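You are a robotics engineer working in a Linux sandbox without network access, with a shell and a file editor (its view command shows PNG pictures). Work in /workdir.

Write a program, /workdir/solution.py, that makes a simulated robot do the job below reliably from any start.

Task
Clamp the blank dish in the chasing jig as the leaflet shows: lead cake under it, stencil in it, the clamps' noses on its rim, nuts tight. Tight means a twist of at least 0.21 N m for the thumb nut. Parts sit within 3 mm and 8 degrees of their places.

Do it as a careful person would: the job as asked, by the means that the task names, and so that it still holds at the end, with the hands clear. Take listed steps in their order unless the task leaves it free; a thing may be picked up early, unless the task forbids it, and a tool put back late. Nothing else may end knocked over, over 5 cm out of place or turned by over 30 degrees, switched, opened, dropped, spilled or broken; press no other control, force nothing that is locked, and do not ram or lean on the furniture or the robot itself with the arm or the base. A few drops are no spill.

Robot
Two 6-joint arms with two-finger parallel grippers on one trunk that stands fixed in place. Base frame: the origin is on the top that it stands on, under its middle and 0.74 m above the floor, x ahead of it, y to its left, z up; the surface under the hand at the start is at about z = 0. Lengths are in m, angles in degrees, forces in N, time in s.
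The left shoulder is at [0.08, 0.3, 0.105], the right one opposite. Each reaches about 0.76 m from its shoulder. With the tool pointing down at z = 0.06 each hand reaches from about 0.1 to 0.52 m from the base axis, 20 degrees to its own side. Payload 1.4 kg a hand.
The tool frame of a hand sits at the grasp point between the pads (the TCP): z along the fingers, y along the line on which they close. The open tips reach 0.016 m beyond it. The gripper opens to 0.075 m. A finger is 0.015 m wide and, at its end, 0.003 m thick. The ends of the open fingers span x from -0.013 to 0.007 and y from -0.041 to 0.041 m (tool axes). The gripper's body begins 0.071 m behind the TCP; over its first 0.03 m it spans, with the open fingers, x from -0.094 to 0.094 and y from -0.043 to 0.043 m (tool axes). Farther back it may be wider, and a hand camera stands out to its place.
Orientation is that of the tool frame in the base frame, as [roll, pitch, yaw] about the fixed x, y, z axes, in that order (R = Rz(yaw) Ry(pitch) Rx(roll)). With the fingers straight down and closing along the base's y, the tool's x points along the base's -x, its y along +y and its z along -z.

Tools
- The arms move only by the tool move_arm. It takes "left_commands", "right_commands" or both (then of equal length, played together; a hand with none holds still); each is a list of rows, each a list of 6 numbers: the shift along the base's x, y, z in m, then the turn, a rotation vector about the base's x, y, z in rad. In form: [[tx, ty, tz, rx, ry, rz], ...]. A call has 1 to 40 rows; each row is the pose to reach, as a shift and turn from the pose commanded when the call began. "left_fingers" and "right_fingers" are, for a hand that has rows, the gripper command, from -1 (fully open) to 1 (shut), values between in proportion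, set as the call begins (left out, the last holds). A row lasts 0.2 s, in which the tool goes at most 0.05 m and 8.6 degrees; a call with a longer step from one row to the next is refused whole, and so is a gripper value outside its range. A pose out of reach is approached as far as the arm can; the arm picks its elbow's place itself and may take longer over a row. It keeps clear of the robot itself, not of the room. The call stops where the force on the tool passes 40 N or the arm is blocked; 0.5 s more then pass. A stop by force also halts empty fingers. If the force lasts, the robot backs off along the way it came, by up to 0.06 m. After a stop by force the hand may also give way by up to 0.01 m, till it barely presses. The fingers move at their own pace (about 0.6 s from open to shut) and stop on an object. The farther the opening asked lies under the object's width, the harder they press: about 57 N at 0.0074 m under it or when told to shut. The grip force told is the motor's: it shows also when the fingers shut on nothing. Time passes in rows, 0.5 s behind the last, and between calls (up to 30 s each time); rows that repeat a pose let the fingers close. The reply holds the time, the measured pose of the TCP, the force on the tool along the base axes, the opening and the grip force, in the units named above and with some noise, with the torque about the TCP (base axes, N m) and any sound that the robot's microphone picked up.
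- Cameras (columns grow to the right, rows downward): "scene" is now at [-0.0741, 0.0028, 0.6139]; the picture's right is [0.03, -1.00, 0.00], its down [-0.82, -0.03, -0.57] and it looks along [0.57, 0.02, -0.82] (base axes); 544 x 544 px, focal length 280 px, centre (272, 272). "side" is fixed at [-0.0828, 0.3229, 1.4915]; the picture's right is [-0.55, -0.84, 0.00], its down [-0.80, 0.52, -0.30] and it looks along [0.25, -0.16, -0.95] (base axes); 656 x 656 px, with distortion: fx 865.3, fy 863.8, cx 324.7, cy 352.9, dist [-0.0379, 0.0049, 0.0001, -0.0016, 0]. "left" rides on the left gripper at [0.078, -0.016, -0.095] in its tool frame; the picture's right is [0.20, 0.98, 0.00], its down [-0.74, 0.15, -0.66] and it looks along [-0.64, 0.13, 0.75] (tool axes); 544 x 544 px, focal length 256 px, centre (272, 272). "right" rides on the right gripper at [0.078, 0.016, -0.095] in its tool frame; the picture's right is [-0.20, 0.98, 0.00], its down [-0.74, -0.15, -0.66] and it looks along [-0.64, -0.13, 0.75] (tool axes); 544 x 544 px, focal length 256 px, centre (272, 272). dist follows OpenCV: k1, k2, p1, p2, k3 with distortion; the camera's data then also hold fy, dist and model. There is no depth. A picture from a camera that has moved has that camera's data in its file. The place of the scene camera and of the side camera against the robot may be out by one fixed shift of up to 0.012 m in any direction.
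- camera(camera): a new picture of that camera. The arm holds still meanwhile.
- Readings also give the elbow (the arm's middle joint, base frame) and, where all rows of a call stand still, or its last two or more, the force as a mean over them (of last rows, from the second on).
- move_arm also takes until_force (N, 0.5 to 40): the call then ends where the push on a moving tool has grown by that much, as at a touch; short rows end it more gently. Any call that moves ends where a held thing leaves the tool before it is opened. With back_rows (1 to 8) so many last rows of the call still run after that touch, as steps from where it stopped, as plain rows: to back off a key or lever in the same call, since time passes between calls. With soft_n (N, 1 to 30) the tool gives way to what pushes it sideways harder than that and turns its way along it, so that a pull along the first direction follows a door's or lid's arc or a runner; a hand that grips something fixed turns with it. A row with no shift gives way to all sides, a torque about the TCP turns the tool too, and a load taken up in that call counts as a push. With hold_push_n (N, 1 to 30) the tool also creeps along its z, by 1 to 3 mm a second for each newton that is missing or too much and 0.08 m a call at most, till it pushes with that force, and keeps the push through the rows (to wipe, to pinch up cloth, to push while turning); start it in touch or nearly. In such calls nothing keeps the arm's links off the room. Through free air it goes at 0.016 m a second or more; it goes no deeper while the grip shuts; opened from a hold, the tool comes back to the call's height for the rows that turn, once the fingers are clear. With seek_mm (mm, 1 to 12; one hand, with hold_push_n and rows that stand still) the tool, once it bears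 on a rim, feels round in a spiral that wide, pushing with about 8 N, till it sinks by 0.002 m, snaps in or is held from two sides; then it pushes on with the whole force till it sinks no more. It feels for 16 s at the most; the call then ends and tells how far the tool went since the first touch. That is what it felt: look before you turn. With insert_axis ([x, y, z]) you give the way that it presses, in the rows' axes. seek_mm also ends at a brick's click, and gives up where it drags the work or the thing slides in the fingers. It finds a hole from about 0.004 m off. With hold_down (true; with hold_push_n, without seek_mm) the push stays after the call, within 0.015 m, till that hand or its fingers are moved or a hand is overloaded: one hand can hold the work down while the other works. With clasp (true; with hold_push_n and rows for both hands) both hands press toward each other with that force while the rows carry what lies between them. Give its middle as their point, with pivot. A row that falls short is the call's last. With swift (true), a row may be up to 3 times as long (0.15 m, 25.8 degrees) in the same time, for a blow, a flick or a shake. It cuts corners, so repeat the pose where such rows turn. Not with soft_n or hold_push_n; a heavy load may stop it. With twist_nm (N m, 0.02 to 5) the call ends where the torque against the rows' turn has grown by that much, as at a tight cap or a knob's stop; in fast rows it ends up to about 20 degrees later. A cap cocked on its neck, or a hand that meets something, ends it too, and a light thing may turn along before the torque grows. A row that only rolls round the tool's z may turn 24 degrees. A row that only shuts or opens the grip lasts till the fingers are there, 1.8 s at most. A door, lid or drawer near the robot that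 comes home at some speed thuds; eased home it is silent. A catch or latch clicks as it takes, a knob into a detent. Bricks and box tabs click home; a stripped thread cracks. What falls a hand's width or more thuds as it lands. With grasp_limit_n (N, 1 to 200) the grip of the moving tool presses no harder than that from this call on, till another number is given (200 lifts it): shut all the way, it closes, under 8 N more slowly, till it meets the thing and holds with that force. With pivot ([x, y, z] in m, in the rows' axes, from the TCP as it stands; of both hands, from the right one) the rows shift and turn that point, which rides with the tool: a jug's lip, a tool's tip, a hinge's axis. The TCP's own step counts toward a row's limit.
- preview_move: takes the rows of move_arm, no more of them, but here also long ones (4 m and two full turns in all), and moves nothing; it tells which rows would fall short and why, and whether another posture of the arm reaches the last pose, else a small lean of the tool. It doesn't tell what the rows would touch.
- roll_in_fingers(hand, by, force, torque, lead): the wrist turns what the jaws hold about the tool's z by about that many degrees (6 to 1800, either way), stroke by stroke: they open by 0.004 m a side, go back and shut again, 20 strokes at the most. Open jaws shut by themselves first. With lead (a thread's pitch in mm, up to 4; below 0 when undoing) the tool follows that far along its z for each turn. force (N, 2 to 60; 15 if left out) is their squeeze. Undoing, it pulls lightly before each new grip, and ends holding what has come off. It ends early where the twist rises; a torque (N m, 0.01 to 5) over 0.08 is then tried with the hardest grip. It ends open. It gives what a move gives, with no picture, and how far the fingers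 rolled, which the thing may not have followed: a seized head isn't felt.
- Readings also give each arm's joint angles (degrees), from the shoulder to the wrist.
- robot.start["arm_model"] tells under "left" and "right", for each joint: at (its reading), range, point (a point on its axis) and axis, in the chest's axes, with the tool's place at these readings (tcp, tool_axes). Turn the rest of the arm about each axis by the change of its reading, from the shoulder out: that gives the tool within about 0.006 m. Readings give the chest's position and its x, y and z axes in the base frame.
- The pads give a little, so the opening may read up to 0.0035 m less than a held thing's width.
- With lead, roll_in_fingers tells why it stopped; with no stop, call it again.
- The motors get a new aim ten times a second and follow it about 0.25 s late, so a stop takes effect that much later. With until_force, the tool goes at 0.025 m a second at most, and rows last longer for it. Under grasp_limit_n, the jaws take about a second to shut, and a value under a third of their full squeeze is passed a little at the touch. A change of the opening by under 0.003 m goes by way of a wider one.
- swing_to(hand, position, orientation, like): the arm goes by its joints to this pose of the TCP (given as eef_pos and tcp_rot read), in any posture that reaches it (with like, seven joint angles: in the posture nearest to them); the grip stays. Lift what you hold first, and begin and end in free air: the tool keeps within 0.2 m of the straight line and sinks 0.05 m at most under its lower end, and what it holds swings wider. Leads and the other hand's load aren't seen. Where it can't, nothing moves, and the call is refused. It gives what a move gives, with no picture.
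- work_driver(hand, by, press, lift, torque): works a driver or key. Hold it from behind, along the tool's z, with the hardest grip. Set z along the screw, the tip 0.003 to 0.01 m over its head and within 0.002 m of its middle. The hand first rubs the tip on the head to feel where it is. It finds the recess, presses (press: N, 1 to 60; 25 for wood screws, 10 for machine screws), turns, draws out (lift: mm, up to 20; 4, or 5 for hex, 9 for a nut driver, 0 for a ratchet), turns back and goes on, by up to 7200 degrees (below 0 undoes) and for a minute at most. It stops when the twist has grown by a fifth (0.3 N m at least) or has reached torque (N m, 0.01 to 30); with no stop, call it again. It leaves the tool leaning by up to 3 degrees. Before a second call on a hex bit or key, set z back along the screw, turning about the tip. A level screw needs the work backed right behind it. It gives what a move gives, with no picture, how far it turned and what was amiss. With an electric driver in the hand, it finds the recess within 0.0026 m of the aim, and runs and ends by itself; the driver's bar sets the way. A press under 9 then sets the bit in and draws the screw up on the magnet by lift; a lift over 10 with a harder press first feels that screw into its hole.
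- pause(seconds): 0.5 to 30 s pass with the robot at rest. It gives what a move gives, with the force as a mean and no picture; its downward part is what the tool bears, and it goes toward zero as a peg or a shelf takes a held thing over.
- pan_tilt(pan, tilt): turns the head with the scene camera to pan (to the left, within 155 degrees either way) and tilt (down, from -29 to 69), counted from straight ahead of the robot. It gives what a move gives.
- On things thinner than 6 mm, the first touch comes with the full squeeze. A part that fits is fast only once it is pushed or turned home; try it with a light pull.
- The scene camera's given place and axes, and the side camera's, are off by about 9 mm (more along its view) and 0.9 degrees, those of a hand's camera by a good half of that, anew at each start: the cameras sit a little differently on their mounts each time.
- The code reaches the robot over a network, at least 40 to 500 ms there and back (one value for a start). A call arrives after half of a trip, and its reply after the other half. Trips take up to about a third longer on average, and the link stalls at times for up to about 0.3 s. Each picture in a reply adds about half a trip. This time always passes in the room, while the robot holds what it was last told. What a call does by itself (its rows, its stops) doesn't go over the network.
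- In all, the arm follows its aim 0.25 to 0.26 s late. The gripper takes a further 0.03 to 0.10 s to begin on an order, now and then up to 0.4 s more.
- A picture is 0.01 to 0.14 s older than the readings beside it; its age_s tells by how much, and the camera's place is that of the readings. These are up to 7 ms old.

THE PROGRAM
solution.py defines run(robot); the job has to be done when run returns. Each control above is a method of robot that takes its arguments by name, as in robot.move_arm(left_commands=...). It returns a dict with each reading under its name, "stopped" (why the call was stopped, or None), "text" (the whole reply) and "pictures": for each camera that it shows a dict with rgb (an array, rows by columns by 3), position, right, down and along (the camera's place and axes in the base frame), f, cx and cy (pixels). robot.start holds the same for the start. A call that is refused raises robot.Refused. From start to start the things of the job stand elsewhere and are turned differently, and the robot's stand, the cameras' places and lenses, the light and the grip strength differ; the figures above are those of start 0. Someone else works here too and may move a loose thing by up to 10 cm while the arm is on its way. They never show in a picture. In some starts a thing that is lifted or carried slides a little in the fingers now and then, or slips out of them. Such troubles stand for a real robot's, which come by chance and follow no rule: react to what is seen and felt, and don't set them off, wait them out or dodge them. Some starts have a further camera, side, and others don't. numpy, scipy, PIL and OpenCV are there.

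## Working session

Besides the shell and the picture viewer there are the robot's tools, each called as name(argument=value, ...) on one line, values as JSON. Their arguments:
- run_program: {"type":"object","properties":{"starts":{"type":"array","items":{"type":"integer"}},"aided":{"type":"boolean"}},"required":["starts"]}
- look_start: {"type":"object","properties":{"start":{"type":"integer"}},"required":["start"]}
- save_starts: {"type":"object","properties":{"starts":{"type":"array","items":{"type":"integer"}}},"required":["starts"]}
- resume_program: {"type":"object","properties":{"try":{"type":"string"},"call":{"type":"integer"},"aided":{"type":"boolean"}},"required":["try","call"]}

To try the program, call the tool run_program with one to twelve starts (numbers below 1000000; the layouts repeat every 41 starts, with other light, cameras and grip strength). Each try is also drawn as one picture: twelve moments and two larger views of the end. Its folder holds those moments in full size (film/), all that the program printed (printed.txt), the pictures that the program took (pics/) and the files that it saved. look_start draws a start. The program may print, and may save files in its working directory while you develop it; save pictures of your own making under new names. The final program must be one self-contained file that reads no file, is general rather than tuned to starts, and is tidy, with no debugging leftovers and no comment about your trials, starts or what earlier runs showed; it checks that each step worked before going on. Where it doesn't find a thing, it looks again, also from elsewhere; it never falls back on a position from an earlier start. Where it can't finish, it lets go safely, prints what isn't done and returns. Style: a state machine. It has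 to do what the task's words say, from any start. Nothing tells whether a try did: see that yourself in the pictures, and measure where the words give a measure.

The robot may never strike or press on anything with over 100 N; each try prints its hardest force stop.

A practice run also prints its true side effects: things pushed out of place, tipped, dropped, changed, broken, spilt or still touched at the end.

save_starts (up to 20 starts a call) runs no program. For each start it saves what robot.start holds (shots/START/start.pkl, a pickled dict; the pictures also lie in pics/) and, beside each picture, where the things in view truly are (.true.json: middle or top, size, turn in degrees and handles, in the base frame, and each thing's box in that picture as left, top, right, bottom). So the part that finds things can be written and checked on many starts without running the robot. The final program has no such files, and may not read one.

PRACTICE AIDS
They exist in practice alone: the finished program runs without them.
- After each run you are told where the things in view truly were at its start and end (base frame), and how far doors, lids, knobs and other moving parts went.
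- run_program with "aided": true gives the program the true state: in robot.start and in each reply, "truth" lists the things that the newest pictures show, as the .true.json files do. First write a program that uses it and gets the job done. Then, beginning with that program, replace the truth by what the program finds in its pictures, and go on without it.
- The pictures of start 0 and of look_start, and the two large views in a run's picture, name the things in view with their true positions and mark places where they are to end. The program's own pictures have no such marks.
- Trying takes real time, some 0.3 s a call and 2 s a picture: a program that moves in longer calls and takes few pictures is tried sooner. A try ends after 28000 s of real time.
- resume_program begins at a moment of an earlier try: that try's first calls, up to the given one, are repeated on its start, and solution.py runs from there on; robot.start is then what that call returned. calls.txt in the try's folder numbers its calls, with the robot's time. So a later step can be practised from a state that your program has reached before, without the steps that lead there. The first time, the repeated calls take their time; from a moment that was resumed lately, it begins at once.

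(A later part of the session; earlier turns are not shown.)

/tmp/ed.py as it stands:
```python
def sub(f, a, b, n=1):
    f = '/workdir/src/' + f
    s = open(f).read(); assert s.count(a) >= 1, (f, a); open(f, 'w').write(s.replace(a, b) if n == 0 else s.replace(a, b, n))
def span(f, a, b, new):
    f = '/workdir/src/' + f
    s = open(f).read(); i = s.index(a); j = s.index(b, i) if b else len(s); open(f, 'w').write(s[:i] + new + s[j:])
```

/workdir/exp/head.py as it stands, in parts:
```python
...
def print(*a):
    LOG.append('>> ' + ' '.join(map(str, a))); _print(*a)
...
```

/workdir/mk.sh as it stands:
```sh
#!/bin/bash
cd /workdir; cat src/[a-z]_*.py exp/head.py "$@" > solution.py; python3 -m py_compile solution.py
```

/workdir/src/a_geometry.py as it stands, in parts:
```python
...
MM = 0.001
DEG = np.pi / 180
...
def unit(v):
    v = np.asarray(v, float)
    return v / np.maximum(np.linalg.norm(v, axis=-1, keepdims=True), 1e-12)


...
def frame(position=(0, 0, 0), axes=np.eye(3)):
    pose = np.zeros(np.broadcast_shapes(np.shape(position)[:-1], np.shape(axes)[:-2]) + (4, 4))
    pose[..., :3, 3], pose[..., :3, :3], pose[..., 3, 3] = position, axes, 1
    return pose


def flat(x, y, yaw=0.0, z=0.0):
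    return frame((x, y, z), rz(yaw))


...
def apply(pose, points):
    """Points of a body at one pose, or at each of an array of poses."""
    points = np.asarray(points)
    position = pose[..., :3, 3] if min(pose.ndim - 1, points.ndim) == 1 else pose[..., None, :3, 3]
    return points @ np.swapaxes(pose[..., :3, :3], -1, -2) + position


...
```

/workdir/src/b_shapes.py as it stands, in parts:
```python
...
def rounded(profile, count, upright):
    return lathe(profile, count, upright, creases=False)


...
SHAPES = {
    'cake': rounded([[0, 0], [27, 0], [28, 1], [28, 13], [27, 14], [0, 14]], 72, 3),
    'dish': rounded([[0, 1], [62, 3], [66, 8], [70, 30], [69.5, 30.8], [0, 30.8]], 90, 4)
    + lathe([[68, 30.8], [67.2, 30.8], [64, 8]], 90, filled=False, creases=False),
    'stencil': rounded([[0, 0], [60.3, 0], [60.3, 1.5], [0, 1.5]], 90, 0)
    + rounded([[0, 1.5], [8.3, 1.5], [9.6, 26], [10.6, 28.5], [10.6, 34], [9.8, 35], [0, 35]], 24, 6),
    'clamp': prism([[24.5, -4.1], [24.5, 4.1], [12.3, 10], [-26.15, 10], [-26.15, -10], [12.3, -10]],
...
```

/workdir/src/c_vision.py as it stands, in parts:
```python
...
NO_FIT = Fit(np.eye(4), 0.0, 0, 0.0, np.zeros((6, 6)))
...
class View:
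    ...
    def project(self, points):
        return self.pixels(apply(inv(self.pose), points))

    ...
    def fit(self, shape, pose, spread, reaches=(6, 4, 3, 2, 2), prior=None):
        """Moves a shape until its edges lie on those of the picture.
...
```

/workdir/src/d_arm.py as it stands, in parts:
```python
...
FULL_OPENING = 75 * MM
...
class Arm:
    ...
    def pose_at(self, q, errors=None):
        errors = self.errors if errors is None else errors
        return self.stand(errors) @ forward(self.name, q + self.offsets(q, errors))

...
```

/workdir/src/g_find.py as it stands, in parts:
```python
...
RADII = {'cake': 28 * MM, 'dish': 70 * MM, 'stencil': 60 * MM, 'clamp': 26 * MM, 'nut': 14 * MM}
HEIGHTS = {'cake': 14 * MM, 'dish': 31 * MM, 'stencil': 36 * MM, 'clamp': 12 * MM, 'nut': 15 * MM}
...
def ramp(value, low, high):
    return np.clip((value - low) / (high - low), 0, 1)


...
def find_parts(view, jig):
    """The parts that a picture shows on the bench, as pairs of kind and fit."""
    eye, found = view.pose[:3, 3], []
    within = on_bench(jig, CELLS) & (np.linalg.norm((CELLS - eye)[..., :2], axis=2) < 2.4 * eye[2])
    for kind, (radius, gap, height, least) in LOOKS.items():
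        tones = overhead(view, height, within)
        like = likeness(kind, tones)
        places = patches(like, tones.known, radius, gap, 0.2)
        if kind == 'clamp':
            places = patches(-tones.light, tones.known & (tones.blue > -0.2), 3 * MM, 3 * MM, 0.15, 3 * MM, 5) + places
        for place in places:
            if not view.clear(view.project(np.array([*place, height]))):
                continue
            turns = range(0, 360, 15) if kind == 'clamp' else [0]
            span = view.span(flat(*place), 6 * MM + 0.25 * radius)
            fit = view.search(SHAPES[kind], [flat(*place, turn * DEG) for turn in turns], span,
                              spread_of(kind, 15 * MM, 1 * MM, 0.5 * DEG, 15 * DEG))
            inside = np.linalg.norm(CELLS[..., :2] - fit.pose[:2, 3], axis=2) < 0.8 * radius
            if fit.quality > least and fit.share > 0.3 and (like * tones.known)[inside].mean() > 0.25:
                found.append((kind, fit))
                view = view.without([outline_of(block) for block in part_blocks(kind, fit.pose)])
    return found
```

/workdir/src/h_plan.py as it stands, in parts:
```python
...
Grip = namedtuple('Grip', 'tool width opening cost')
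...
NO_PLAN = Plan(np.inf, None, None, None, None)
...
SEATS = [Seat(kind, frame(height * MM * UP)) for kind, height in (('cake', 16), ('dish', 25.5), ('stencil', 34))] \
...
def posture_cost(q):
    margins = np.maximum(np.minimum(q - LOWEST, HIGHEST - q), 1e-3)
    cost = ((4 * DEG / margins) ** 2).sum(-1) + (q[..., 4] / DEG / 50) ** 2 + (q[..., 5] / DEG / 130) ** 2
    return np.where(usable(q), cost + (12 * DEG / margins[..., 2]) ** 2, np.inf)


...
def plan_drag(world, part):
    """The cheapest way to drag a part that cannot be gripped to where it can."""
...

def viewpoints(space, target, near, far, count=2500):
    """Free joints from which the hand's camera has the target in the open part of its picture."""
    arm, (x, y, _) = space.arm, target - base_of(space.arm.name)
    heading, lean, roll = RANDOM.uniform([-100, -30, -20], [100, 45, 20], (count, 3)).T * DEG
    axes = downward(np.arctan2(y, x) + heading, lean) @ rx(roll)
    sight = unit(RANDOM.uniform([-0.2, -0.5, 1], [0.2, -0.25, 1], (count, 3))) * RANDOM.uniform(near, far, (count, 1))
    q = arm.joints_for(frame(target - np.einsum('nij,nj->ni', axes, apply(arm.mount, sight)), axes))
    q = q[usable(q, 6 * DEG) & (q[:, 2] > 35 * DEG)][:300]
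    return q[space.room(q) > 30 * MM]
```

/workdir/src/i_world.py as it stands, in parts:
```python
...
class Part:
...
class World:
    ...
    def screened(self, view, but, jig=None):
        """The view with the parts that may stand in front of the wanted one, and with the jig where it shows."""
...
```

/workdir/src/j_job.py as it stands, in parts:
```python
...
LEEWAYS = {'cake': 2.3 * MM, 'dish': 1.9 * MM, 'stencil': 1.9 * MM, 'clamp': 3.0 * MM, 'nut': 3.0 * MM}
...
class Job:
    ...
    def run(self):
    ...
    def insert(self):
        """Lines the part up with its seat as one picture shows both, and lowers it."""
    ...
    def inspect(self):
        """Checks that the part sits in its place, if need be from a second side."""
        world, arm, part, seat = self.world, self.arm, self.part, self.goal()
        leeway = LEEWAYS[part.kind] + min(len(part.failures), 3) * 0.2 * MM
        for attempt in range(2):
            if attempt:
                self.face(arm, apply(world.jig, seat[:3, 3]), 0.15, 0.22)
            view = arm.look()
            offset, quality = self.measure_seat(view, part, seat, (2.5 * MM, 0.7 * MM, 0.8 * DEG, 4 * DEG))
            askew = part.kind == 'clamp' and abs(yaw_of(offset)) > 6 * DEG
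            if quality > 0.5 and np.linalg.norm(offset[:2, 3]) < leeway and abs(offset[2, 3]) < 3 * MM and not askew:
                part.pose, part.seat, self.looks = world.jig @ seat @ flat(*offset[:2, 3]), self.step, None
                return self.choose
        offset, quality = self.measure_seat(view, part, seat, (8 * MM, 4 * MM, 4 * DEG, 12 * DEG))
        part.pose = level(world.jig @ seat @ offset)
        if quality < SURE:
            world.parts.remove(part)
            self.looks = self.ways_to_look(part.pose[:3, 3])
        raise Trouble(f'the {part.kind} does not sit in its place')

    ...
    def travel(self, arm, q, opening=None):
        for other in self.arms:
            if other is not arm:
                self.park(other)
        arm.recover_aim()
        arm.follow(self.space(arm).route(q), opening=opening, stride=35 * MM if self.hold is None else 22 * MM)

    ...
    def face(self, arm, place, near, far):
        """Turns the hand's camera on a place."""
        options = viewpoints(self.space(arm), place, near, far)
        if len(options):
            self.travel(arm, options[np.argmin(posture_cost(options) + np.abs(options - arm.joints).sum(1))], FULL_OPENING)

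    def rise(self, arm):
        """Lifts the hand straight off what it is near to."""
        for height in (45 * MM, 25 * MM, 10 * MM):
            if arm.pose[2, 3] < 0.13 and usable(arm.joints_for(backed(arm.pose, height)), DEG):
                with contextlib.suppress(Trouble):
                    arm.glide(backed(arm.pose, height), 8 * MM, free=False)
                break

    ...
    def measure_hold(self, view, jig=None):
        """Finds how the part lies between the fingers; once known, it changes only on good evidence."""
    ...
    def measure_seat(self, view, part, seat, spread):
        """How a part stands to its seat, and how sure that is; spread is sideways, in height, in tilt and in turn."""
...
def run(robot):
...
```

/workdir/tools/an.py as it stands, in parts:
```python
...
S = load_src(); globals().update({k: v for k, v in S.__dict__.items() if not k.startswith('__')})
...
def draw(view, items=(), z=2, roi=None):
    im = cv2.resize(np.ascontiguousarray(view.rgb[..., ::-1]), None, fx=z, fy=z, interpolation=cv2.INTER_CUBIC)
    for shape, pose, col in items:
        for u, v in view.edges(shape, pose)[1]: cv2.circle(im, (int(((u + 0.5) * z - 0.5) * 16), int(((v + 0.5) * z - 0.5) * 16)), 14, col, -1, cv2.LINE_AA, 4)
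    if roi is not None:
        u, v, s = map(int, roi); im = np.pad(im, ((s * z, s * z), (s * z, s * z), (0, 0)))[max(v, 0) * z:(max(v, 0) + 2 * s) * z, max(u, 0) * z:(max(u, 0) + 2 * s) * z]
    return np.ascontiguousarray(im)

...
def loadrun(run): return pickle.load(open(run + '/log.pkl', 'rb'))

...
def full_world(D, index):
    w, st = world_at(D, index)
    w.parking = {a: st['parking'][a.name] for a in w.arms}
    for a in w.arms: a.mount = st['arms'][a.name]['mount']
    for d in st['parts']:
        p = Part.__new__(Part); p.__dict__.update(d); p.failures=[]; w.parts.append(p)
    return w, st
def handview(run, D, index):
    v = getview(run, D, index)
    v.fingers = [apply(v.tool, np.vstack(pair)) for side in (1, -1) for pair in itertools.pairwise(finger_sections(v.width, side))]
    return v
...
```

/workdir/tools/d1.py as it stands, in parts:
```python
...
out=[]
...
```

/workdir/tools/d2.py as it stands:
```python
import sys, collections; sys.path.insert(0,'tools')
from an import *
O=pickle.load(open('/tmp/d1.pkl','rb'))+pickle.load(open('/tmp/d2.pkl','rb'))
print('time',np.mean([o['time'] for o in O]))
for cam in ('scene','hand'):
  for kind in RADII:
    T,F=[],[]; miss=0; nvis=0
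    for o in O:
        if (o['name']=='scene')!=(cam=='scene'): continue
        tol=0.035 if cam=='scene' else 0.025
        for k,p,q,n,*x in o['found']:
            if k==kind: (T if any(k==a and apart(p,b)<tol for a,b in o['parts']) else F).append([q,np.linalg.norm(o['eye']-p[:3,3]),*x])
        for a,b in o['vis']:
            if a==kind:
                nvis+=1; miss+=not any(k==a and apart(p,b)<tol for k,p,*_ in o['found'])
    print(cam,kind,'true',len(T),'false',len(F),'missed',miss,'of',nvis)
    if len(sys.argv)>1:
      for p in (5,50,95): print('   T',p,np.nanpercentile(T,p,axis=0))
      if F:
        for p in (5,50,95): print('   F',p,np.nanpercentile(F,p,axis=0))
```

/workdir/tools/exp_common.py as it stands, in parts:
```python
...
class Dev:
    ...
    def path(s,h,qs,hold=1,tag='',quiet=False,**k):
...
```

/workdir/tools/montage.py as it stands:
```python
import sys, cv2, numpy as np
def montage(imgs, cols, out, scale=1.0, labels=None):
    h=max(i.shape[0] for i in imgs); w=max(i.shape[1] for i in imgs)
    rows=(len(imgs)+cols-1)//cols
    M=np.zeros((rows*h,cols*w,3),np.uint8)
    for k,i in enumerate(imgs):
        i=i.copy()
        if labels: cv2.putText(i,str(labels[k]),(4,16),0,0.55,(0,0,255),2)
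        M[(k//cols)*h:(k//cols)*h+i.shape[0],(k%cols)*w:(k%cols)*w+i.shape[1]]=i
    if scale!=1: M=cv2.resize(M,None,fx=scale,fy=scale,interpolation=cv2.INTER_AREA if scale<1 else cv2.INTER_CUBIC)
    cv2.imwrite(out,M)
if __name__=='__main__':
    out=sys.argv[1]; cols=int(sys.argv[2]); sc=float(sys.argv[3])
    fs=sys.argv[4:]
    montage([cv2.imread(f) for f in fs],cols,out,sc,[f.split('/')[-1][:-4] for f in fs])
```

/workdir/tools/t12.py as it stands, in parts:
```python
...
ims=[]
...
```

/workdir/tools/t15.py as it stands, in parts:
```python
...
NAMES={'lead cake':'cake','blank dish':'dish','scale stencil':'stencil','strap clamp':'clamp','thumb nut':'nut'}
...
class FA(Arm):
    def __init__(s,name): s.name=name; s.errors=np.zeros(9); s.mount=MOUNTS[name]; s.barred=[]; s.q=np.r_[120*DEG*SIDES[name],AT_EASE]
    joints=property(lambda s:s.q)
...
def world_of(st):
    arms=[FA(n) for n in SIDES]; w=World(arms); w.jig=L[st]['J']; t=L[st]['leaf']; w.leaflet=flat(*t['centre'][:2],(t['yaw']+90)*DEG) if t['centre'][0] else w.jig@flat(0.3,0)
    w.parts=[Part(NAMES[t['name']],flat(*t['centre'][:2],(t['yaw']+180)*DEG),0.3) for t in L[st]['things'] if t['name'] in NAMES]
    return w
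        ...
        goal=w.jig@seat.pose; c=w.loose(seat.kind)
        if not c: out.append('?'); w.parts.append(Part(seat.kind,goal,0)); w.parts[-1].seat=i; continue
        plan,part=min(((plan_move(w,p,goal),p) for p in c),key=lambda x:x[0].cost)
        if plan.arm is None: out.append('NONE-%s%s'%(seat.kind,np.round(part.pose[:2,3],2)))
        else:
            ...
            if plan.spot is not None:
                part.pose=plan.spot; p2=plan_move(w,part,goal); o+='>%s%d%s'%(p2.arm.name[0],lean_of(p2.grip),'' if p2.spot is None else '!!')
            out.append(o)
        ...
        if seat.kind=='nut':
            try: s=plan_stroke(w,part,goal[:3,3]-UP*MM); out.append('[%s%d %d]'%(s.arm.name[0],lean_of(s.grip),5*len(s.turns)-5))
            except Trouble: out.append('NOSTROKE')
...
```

```bash
cd /workdir && cat tools/d1.py; cat > tools/h4.py <<'E'
from an import *
from multiprocessing import Pool
H=pickle.load(open('v/held.pkl','rb'))
S.note=lambda *a:None; S.show=show; S.truth_of=S.off_truth=lambda *a:''
class FJ(Job):
    def __init__(s): pass
def one(run):
    D=loadrun(run); out=[]; job=FJ(); last=None
    for r in H:
        if r['run']!=run: continue
        w,st=full_world(D,r['i']-1); v=handview(run,D,r['i']); kind=r['kind']; seat=SEATS[r['step']].pose; job.world=w
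        cen=np.array([-0.3*MM*(kind=='clamp'),0,HEIGHTS[kind]/2])
        c=[p for p in w.parts if p.kind==kind and p.seat is None]
        if not c: continue
        part=min(c,key=lambda p:np.linalg.norm((p.pose-r['centre'])[:3,3]))
        if r['state']=='inspect':
            off,q=job.measure_seat(v,part,seat,(2.5*MM,0.7*MM,0.8*DEG,4*DEG))
            out.append(('seat',kind,run[9:],r['i'],q,(apply(r['jig']@seat@off,cen)-r['centre'][:3,3])/MM,off[:3,3]/MM,r['tilt']))
        else:
            if last is None or last!=(r['step'],part.seat) or r['i']-lasti>25: job.hold=r['hold']; job.hold_quality=None
            last=(r['step'],part.seat); lasti=r['i']
            job.part=part; job.arm=types.SimpleNamespace(width=v.width); job.plan=NO_PLAN._replace(grip=Grip(0,v.width,0,0))
            job.measure_hold(v,r['jig'])
            out.append(('hold',kind,run[9:],r['i'],job.hold_quality or 0,(apply(part.pose,cen)-r['centre'][:3,3])/MM,np.zeros(3),r['tilt']))
    return out
if __name__=='__main__':
    with Pool(2) as p: O=sum(p.map(one,sorted({r['run'] for r in H}),1),[])
    for m in('seat','hold'):
        for k in RADII:
            R=[o for o in O if o[0]==m and o[1]==k]; E=np.array([o[5] for o in R]); q=np.array([o[4] for o in R]); l=np.linalg.norm(E[:,:2],axis=1)
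            print(m,k,len(R),'q min %.2f mean %.2f'%(q.min(),q.mean()),'xy rms %.1f max %.1f z mean %.1f sd %.1f'%(np.sqrt((l**2).mean()),l.max(),E[:,2].mean(),E[:,2].std()))
            for o,x in zip(R,l):
                if x>2 or o[4]<0.55 or np.linalg.norm(o[6][:2])>LEEWAYS[k]/MM: print('    ',*o[2:])
E
export OMP_NUM_THREADS=1 OPENBLAS_NUM_THREADS=1; time python3 tools/h4.py
```

```text
# candidate features for the part detector
import sys, time, collections; sys.path.insert(0,'tools')
from an import *
out=[]
for run in sys.argv[2:]:
    D=loadrun(run); parts=true_parts(D)
    st=D['states'][-1]
    if st['state']!='end': continue
    n0=[s for s in D['states'] if s['state']=='survey'][0]['n']
    for v in D['views']:
        if v['name']=='scene':
            if v['index']<n0: continue
            w,_=world_at(D,v['index'],st); view=sceneview(run,D,v['index'],st['scene_error']); looker=None
        else:
            w,_=world_at(D,v['index'],st); view=getview(run,D,v['index']); looker=[a for a in w.arms if a.name==v['name']][0]
            view.tool=looker.pose_at(v['joints']); view.pose=view.tool@v['mount']
            view.screens = fingers_shape(v['width']).moved(view.tool).solids
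            view.fingers = [apply(view.tool, np.vstack(pair)) for side in (1, -1) for pair in itertools.pairwise(finger_sections(v['width'], side))]
        t=time.time()
        found=find_parts(view.without([outline_of(b) for b in w.in_the_way(looker)]),w.jig)
        mv=view.without([outline_of(b) for b in w.in_the_way(looker)])
        vis=[(k,p) for k,p in parts if mv.clear(mv.project(apply(p,SHAPES[k].rows[:,:3]))).mean()>0.8]
        out.append(dict(run=run,index=v['index'],name=v['name'],found=[(k,f.pose,f.quality,f.count,*getattr(f,'extra',())) for k,f in found],vis=vis,parts=parts,time=time.time()-t,eye=view.pose[:3,3]))
pickle.dump(out,open(sys.argv[1],'wb'))
seat cake 9 q min 0.70 mean 0.88 xy rms 0.5 max 0.8 z mean -0.3 sd 0.2
seat dish 9 q min 0.74 mean 0.81 xy rms 0.9 max 1.3 z mean -0.2 sd 0.3
     start10 103 0.8051315546035767 [ 0.07 -1.27 -0.08] [-1.91  0.8  -0.08] 0
     start5 98 0.8867924809455872 [-0.04  0.46 -0.45] [-0.32 -1.87 -0.45] 0
seat stencil 7 q min 0.73 mean 0.82 xy rms 1.2 max 2.2 z mean 1.4 sd 0.4
     start5 155 0.800000011920929 [-2.23  0.26  0.77] [1.46 0.71 0.76] 0
seat clamp 19 q min 0.61 mean 0.84 xy rms 0.5 max 1.0 z mean -0.1 sd 0.4
seat nut 15 q min 0.82 mean 0.90 xy rms 0.7 max 1.2 z mean 0.3 sd 0.1
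hold cake 16 q min 0.64 mean 0.84 xy rms 0.7 max 1.2 z mean 0.6 sd 2.3Traceback (most recent call last):
  File "/workdir/tools/h4.py", line 30, in <module>
    R=[o for o in O if o[0]==m and o[1]==k]; E=np.array([o[5] for o in R]); q=np.array([o[4] for o in R]); l=np.linalg.norm(E[:,:2],axis=1)
                                                                                                                            ~^^^^^^
IndexError: too many indices for array: array is 1-dimensional, but 2 were indexed

real	0m29.572s
user	0m46.521s
sys	0m1.589s
```

```bash
cd /workdir && sed -i 's/R=\[o for o in O if o\[0\]==m and o\[1\]==k\]; /R=[o for o in O if o[0]==m and o[1]==k]\n            if not R: continue\n            /' tools/h4.py && cat > tools/h5.py <<'E'
from an import *
H=pickle.load(open('v/held.pkl','rb')); ims=[]
for r in [r for r in H if r['kind']=='stencil' and r['state']=='inspect'][:6]:
    D=loadrun(r['run']); w,st=full_world(D,r['i']-1); v=handview(r['run'],D,r['i']); T=r['centre']@frame((0,0,-18*MM))
    print(r['run'],[(t['name'],t['centre'],t.get('size'),t['foot_top_z']) for t in v.truth if t['name'] in('scale stencil','blank dish')])
    part=[p for p in w.parts if p.kind=='stencil'][0]
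    ims.append(draw(w.screened(v,part,r['jig']),[(SHAPES['stencil'],T,(0,255,0))],2,(*v.project(T[:3,3]),135)))
montage(ims,3,'v/m.png',1)
E
python3 tools/h5.py
```

```text
runs/018_start0 [('blank dish', [0.334, 0.029, 0.041], [0.14, 0.138, 0.031], [0.025, 0.056]), ('scale stencil', [0.336, 0.029, 0.052], [0.121, 0.121, 0.036], [0.034, 0.07])]
runs/019_start10 [('blank dish', [0.234, 0.332, 0.041], [0.14, 0.138, 0.031], [0.025, 0.056]), ('scale stencil', [0.235, 0.33, 0.052], [0.121, 0.121, 0.036], [0.034, 0.07])]
runs/019_start3 [('blank dish', [0.336, 0.03, 0.041], [0.14, 0.138, 0.031], [0.025, 0.056]), ('scale stencil', [0.335, 0.03, 0.052], [0.121, 0.121, 0.036], [0.034, 0.07])]
runs/019_start4 [('blank dish', [0.334, 0.13, 0.041], [0.14, 0.138, 0.031], [0.025, 0.056]), ('scale stencil', [0.336, 0.13, 0.052], [0.121, 0.121, 0.036], [0.034, 0.07])]
runs/019_start5 [('blank dish', [0.401, 0.208, 0.041], [0.14, 0.138, 0.031], [0.025, 0.056]), ('scale stencil', [0.403, 0.208, 0.052], [0.121, 0.121, 0.036], [0.034, 0.07])]
runs/019_start8 [('blank dish', [0.337, -0.07, 0.041], [0.14, 0.138, 0.031], [0.025, 0.056]), ('scale stencil', [0.335, -0.071, 0.052], [0.121, 0.121, 0.036], [0.034, 0.07])]
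```

View /workdir/v/m.png

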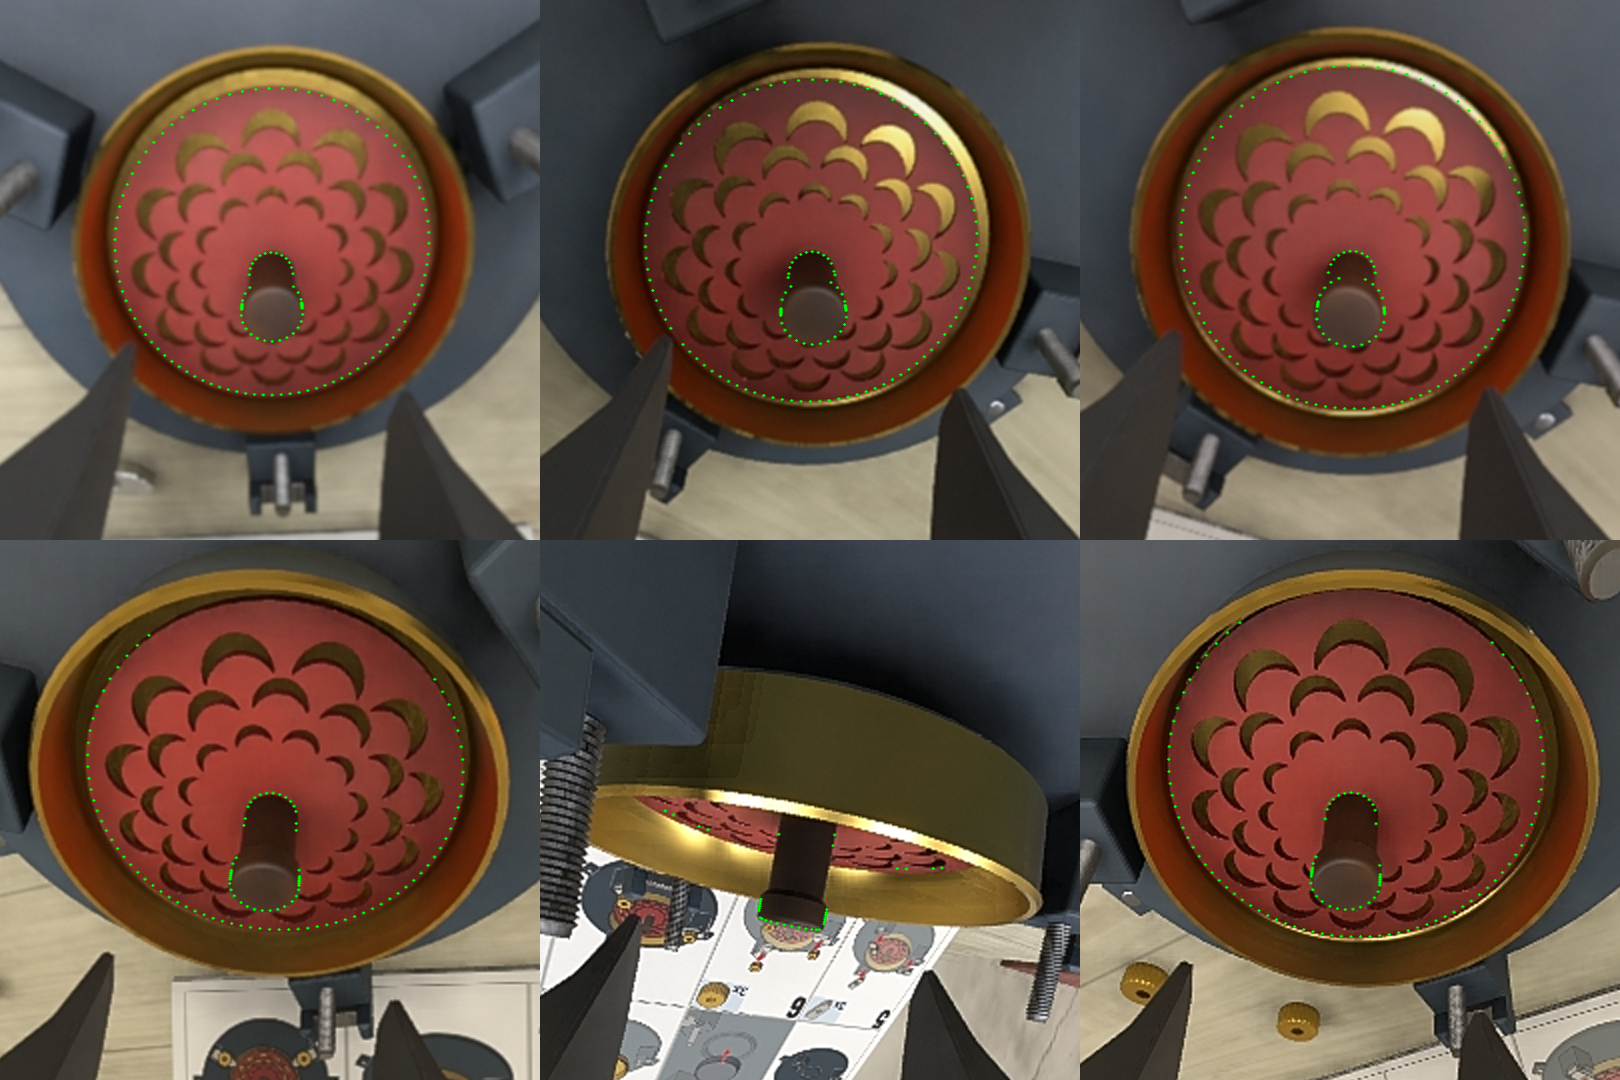

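```bash
cd /workdir && python3 - <<'E'
import sys; sys.path.insert(0,'tools')
from ed import *
sub('b_shapes.py',"""rounded([[0, 0], [60.3, 0], [60.3, 1.5], [0, 1.5]], 90, 0)
    + rounded([[0, 1.5], [8.3, 1.5], [9.6, 26], [10.6, 28.5], [10.6, 34], [9.8, 35], [0, 35]], 24, 6)""","""rounded([[0, 0.6], [60.3, 0.6], [60.3, 2.4], [0, 2.4]], 90, 0)
    + rounded([[0, 2.4], [8.3, 2.4], [9.6, 27], [10.6, 29.5], [10.6, 35], [9.8, 36], [0, 36]], 24, 6)""")
J='j_job.py'
sub(J,"""        for attempt in range(2):
            if attempt:
                self.face(arm, apply(world.jig, seat[:3, 3]), 0.15, 0.22)
""","""        place = apply(world.jig, seat[:3, 3])
        for attempt in range(2):
            if attempt or steepness(arm.pose @ arm.mount, place) < 0.6:
                self.face(arm, place, 0.15, 0.22)
""")
span(J,"        if len(options):\n            self.travel","    def rise",'''        costs = posture_cost(options) + np.abs(options - arm.joints).sum(1) \\
            - 8 * steepness(arm.pose_at(options) @ arm.mount, place)
        if len(options):
            self.travel(arm, options[costs.argmin()], FULL_OPENING)

''')
sub('h_plan.py',"def viewpoints(",'''def steepness(camera, place):
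    """The sine of the angle at which a camera looks down on a place."""
    return unit(camera[..., :3, 3] - place)[..., 2]


def viewpoints(''')
sub('g_find.py',"            if fit.quality > least and","            eased = least * (1 - 0.25 * ramp(view.span(fit.pose, radius), 22, 42))\n            if fit.quality > eased and")
E
sed -i "s/w.in_the_way(looker)/w.fixtures()+w.limbs(looker)/g" tools/d1.py
export OMP_NUM_THREADS=1 OPENBLAS_NUM_THREADS=1; time python3 tools/h4.py
```

```text
seat cake 9 q min 0.70 mean 0.88 xy rms 0.5 max 0.8 z mean -0.3 sd 0.2
seat dish 9 q min 0.74 mean 0.81 xy rms 0.9 max 1.3 z mean -0.2 sd 0.3
     start10 103 0.8051315546035767 [ 0.07 -1.27 -0.08] [-1.91  0.8  -0.08] 0
     start5 98 0.8867924809455872 [-0.04  0.46 -0.45] [-0.32 -1.87 -0.45] 0
seat stencil 7 q min 0.76 mean 0.83 xy rms 1.3 max 2.6 z mean 0.8 sd 0.4
     start5 155 0.7818182110786438 [-2.57  0.33  0.03] [1.16 0.53 0.02] 0
seat clamp 19 q min 0.61 mean 0.84 xy rms 0.5 max 1.0 z mean -0.1 sd 0.4
seat nut 15 q min 0.82 mean 0.90 xy rms 0.7 max 1.2 z mean 0.3 sd 0.1
hold cake 16 q min 0.64 mean 0.84 xy rms 0.7 max 1.2 z mean 0.6 sd 2.3
hold stencil 20 q min 0.80 mean 0.86 xy rms 1.0 max 1.6 z mean 0.8 sd 0.5
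hold clamp 75 q min 0.60 mean 0.81 xy rms 0.6 max 1.2 z mean -0.4 sd 0.8
hold nut 63 q min 0.62 mean 0.93 xy rms 1.0 max 1.8 z mean -0.5 sd 0.6
real	0m27.307s
user	0m45.560s
sys	0m1.435s
```

```bash
cd /workdir && export OMP_NUM_THREADS=1 OPENBLAS_NUM_THREADS=1; (python3 tools/d1.py /tmp/d1.pkl runs/017_start{12,13,15,17,19} & python3 tools/d1.py /tmp/d2.pkl runs/017_start{20,21,28,3,7}; wait); python3 tools/d2.py
python3 - <<'E'
s=open('/workdir/tools/t15.py').read()
s=s.replace("s.errors=np.zeros(9);","s.errors=np.zeros(11); s.home=np.array([0.5,25,78,76,0,0])*DEG;").replace("Part(NAMES[t['name']],flat(*t['centre'][:2],(t['yaw']+180)*DEG),0.3)","Part(NAMES[t['name']],NO_FIT._replace(pose=flat(*t['centre'][:2],(t['yaw']+180)*DEG)),0.3)").replace("Part(seat.kind,goal,0)","Part(seat.kind,NO_FIT._replace(pose=goal),0)").replace("5*len(s.turns)-5","7.5*len(s.turns)-7.5")
s=s.replace("""        if plan.arm is None: out""","""        if plan.cost>35:
            d=plan_drag(w,part); out.append('(DRAG %.0f vs %.0f)'%(d.cost,plan.cost))
        if plan.arm is None: out""").replace("part.pose=plan.spot; p2","part.pose=plan.spot; part.relays+=1; p2")
open('/workdir/tools/t15.py','w').write(s)
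E
(python3 tools/t15.py $(seq 0 2 30) > v/a.txt & python3 tools/t15.py $(seq 1 2 30) > v/b.txt; wait); sort -n v/a.txt v/b.txt
```

```text
time 2.62588661544177
scene cake true 11 false 0 missed 0 of 9
scene dish true 10 false 0 missed 0 of 4
scene stencil true 13 false 0 missed 0 of 13
scene clamp true 66 false 14 missed 2 of 55
scene nut true 67 false 0 missed 1 of 67
hand cake true 3 false 0 missed 8 of 11
hand dish true 11 false 0 missed 3 of 5
hand stencil true 3 false 0 missed 11 of 12
hand clamp true 18 false 2 missed 15 of 26
hand nut true 22 false 0 missed 22 of 41
0 ca:l0/3 di:l9/1 st:l10/1 cl:r20/5 cl:r-10/5 cl:r10/3 nu:r20/4 [l20 150] nu:l10/3 [l0 202] nu:r10/2 [r0 202] 7s
1 ca:l0/2 di:l9/1 st:l42/17 cl:l10/3 cl:l0/4 cl:r-20/28>l10 nu:l10/2 [l5 210] nu:l10/2 [l0 202] nu:l10/2 [l0 210] 9s
2 ca:r10/3 di:r9/1 st:r28/7 cl:r10/2 cl:r0/2 cl:r0/3 nu:r10/1 [r0 202] nu:r0/1 [r0 202] nu:r28/6 [r0 202] 5s
3 ca:l0/3 di:l9/1 st:l0/2 cl:r28/9 cl:r-10/5 (DRAG 16 vs inf) NONE-clamp[ 0.12 -0.21] nu:r-20/6 [l15 135] nu:r20/4 [l0 202] nu:r10/1 [r0 202] 11s
4 ca:l0/2 di:l9/1 st:l20/3 cl:r0/10>l10 cl:r0/10>l0 cl:r10/4 nu:l10/2 [l5 210] nu:l10/2 [l0 210] nu:r20/4 [l0 202] 10s
5 ca:l35/12 di:l9/1 st:l48/20>l0 cl:l10/3 cl:l0/3 cl:l0/4 nu:l20/4 [l10 157] nu:l10/2 [l0 210] nu:l0/3 [l0 210] 7s
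6 ca:l35/12 di:l9/1 st:l20/3 cl:l10/4 cl:l0/3 (DRAG 1 vs inf) NONE-clamp[0.23 0.  ] nu:l10/2 [l5 210] nu:l10/2 [l0 202] nu:l10/2 [l0 202] 12s
7 ca:l10/3 di:l9/1 st:l28/6 cl:l10/3 cl:l0/3 cl:r0/10>l0 nu:l10/2 [l0 202] nu:l0/2 [l0 210] nu:l-10/9 [l0 202] 9s
8 ca:l10/3 di:l9/1 st:l-10/3 cl:r10/3 cl:r10/3 cl:r-10/11>r0 nu:r-10/3 [r10 165] nu:r10/2 [l0 210] nu:r0/2 [r0 202] 7s
9 ca:l10/4 di:l9/1 st:l20/3 cl:r0/11>r10 cl:r0/3 ? nu:r10/3 [r5 210] nu:l10/2 [l0 210] nu:r20/5 [r0 202] 6s
10 ca:l0/2 di:l9/1 st:l0/1 cl:l10/3 cl:l-10/5 cl:r10/17>l0 nu:l0/1 [l0 210] nu:l0/2 [l0 202] nu:l10/3 [l0 90] 7s
11 ca:r20/5 di:r9/1 st:l-20/6 cl:r10/2 cl:r0/3 cl:r0/4 nu:r10/1 [r0 210] nu:r0/4 [r0 202] nu:r-10/14 [r0 210] 6s
12 ca:l0/2 di:l9/1 st:l10/1 cl:l10/3 cl:l0/3 cl:l0/3 nu:l10/2 [l0 210] nu:l0/2 [l0 202] nu:l10/2 [l0 210] 5s
13 ca:l0/2 di:l9/1 st:l0/1 cl:l10/3 cl:l0/14>l-10 cl:r-10/12>l0 nu:l0/2 [l0 202] nu:l10/3 [l0 90] nu:r-10/3 [l0 202] 10s
14 ca:l0/2 di:l9/1 st:l20/4 cl:r28/8 cl:r-10/5 cl:r10/8 nu:l20/4 [l15 142] nu:r20/4 [l0 202] nu:r10/2 [r0 202] 5s
15 ca:l28/11 di:l9/1 (DRAG 17 vs inf) NONE-stencil[0.77 0.32] cl:l10/3 cl:l10/4 cl:l20/6 nu:l10/2 [l5 210] nu:l10/2 [l0 202] nu:l-30/16 [l0 210] 5s
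16 ca:l0/3 di:l9/1 st:l35/11 cl:l10/4 cl:l0/3 cl:r20/7 nu:l10/2 [l5 210] nu:l0/2 [l0 202] nu:l0/2 [l0 202] 4s
17 ca:l0/2 di:l9/1 st:l0/1 cl:l0/5 cl:l-10/4 cl:l-20/8 nu:l10/2 [l0 202] nu:r0/9>l0 [l0 210] nu:r-30/9 [l0 202] 7s
18 ca:l0/2 di:l9/1 st:l10/1 cl:r0/10>l10 cl:r0/10>l0 cl:r20/15>l0 nu:l10/2 [l5 210] nu:l28/7 [l0 202] nu:r-10/3 [l0 202] 10s
19 ca:r28/8 di:r9/1 st:r28/7 cl:r10/3 cl:r0/3 cl:r28/20>r0 nu:r10/2 [r0 202] nu:r0/2 [r0 202] nu:r-40/30 [r0 210] 6s
20 ca:l20/5 di:l9/1 (DRAG 16 vs inf) NONE-stencil[0.75 0.47] cl:l10/4 cl:l0/4 cl:l-30/15>l0 nu:l20/4 [l15 150] nu:l10/2 [l0 202] nu:l20/5 [l0 202] 7s
21 ca:l0/2 di:l9/1 st:l28/6 cl:r0/10>l10 cl:r-20/16>l0 cl:r28/21>r10 nu:l10/2 [l5 210] nu:l10/3 [l0 210] nu:r-10/3 [l0 202] 8s
22 ca:l0/2 di:l9/1 st:l10/1 cl:l10/3 cl:l0/4 cl:l20/5 nu:l10/2 [l0 202] nu:l10/2 [l0 202] nu:l10/2 [l0 202] 5s
23 ca:l-10/5 di:l9/1 st:l42/16 cl:l10/3 cl:l0/3 cl:r0/9>l0 nu:l10/2 [l5 210] nu:l0/2 [l0 202] nu:l0/3 [l0 202] 8s
24 ca:l0/3 di:l9/1 st:l10/1 cl:l20/5 cl:l0/3 cl:r0/3 nu:r20/4 [l25 150] nu:r20/4 [l0 202] nu:r10/2 [r0 202] 5s
25 ca:l0/3 di:l9/1 st:l28/6 cl:l20/5 cl:r0/10>l0 cl:r10/3 nu:r-20/6 [l15 135] nu:r20/4 [l0 202] nu:r10/2 [r0 202] 6s
26 ca:l0/2 di:l9/1 st:l28/7 cl:l0/4 cl:l10/3 cl:r20/7 nu:l10/2 [l0 202] nu:l0/2 [l0 210] nu:l10/2 [l0 202] 6s
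27 ca:l-10/4 di:l9/1 st:l0/1 cl:l10/4 cl:l0/3 cl:r0/13>l0 nu:l10/2 [l0 202] nu:l0/2 [l0 210] nu:l-10/4 [l0 202] 7s
28 ca:l10/3 di:l9/1 st:l-10/3 cl:l10/3 cl:l-10/4 cl:l-30/31>l0 nu:l10/2 [l0 202] nu:l0/2 [l0 202] nu:l-20/6 [l0 202] 6s
29 ca:l0/2 di:l9/1 st:l28/6 cl:r0/10>l10 cl:r0/10>l0 cl:r10/3 nu:l20/4 [l5 210] nu:l20/4 [l0 210] nu:r10/2 [r0 210] 8s
30 ca:l0/2 di:l9/1 st:l10/1 cl:r28/8 cl:l0/3 cl:r10/11>r10 nu:l20/4 [l20 142] nu:r20/4 [l0 202] nu:r10/2 [r0 202] 7s
```

```bash
cd /workdir && ./mk.sh
```

```text
(no output)
```

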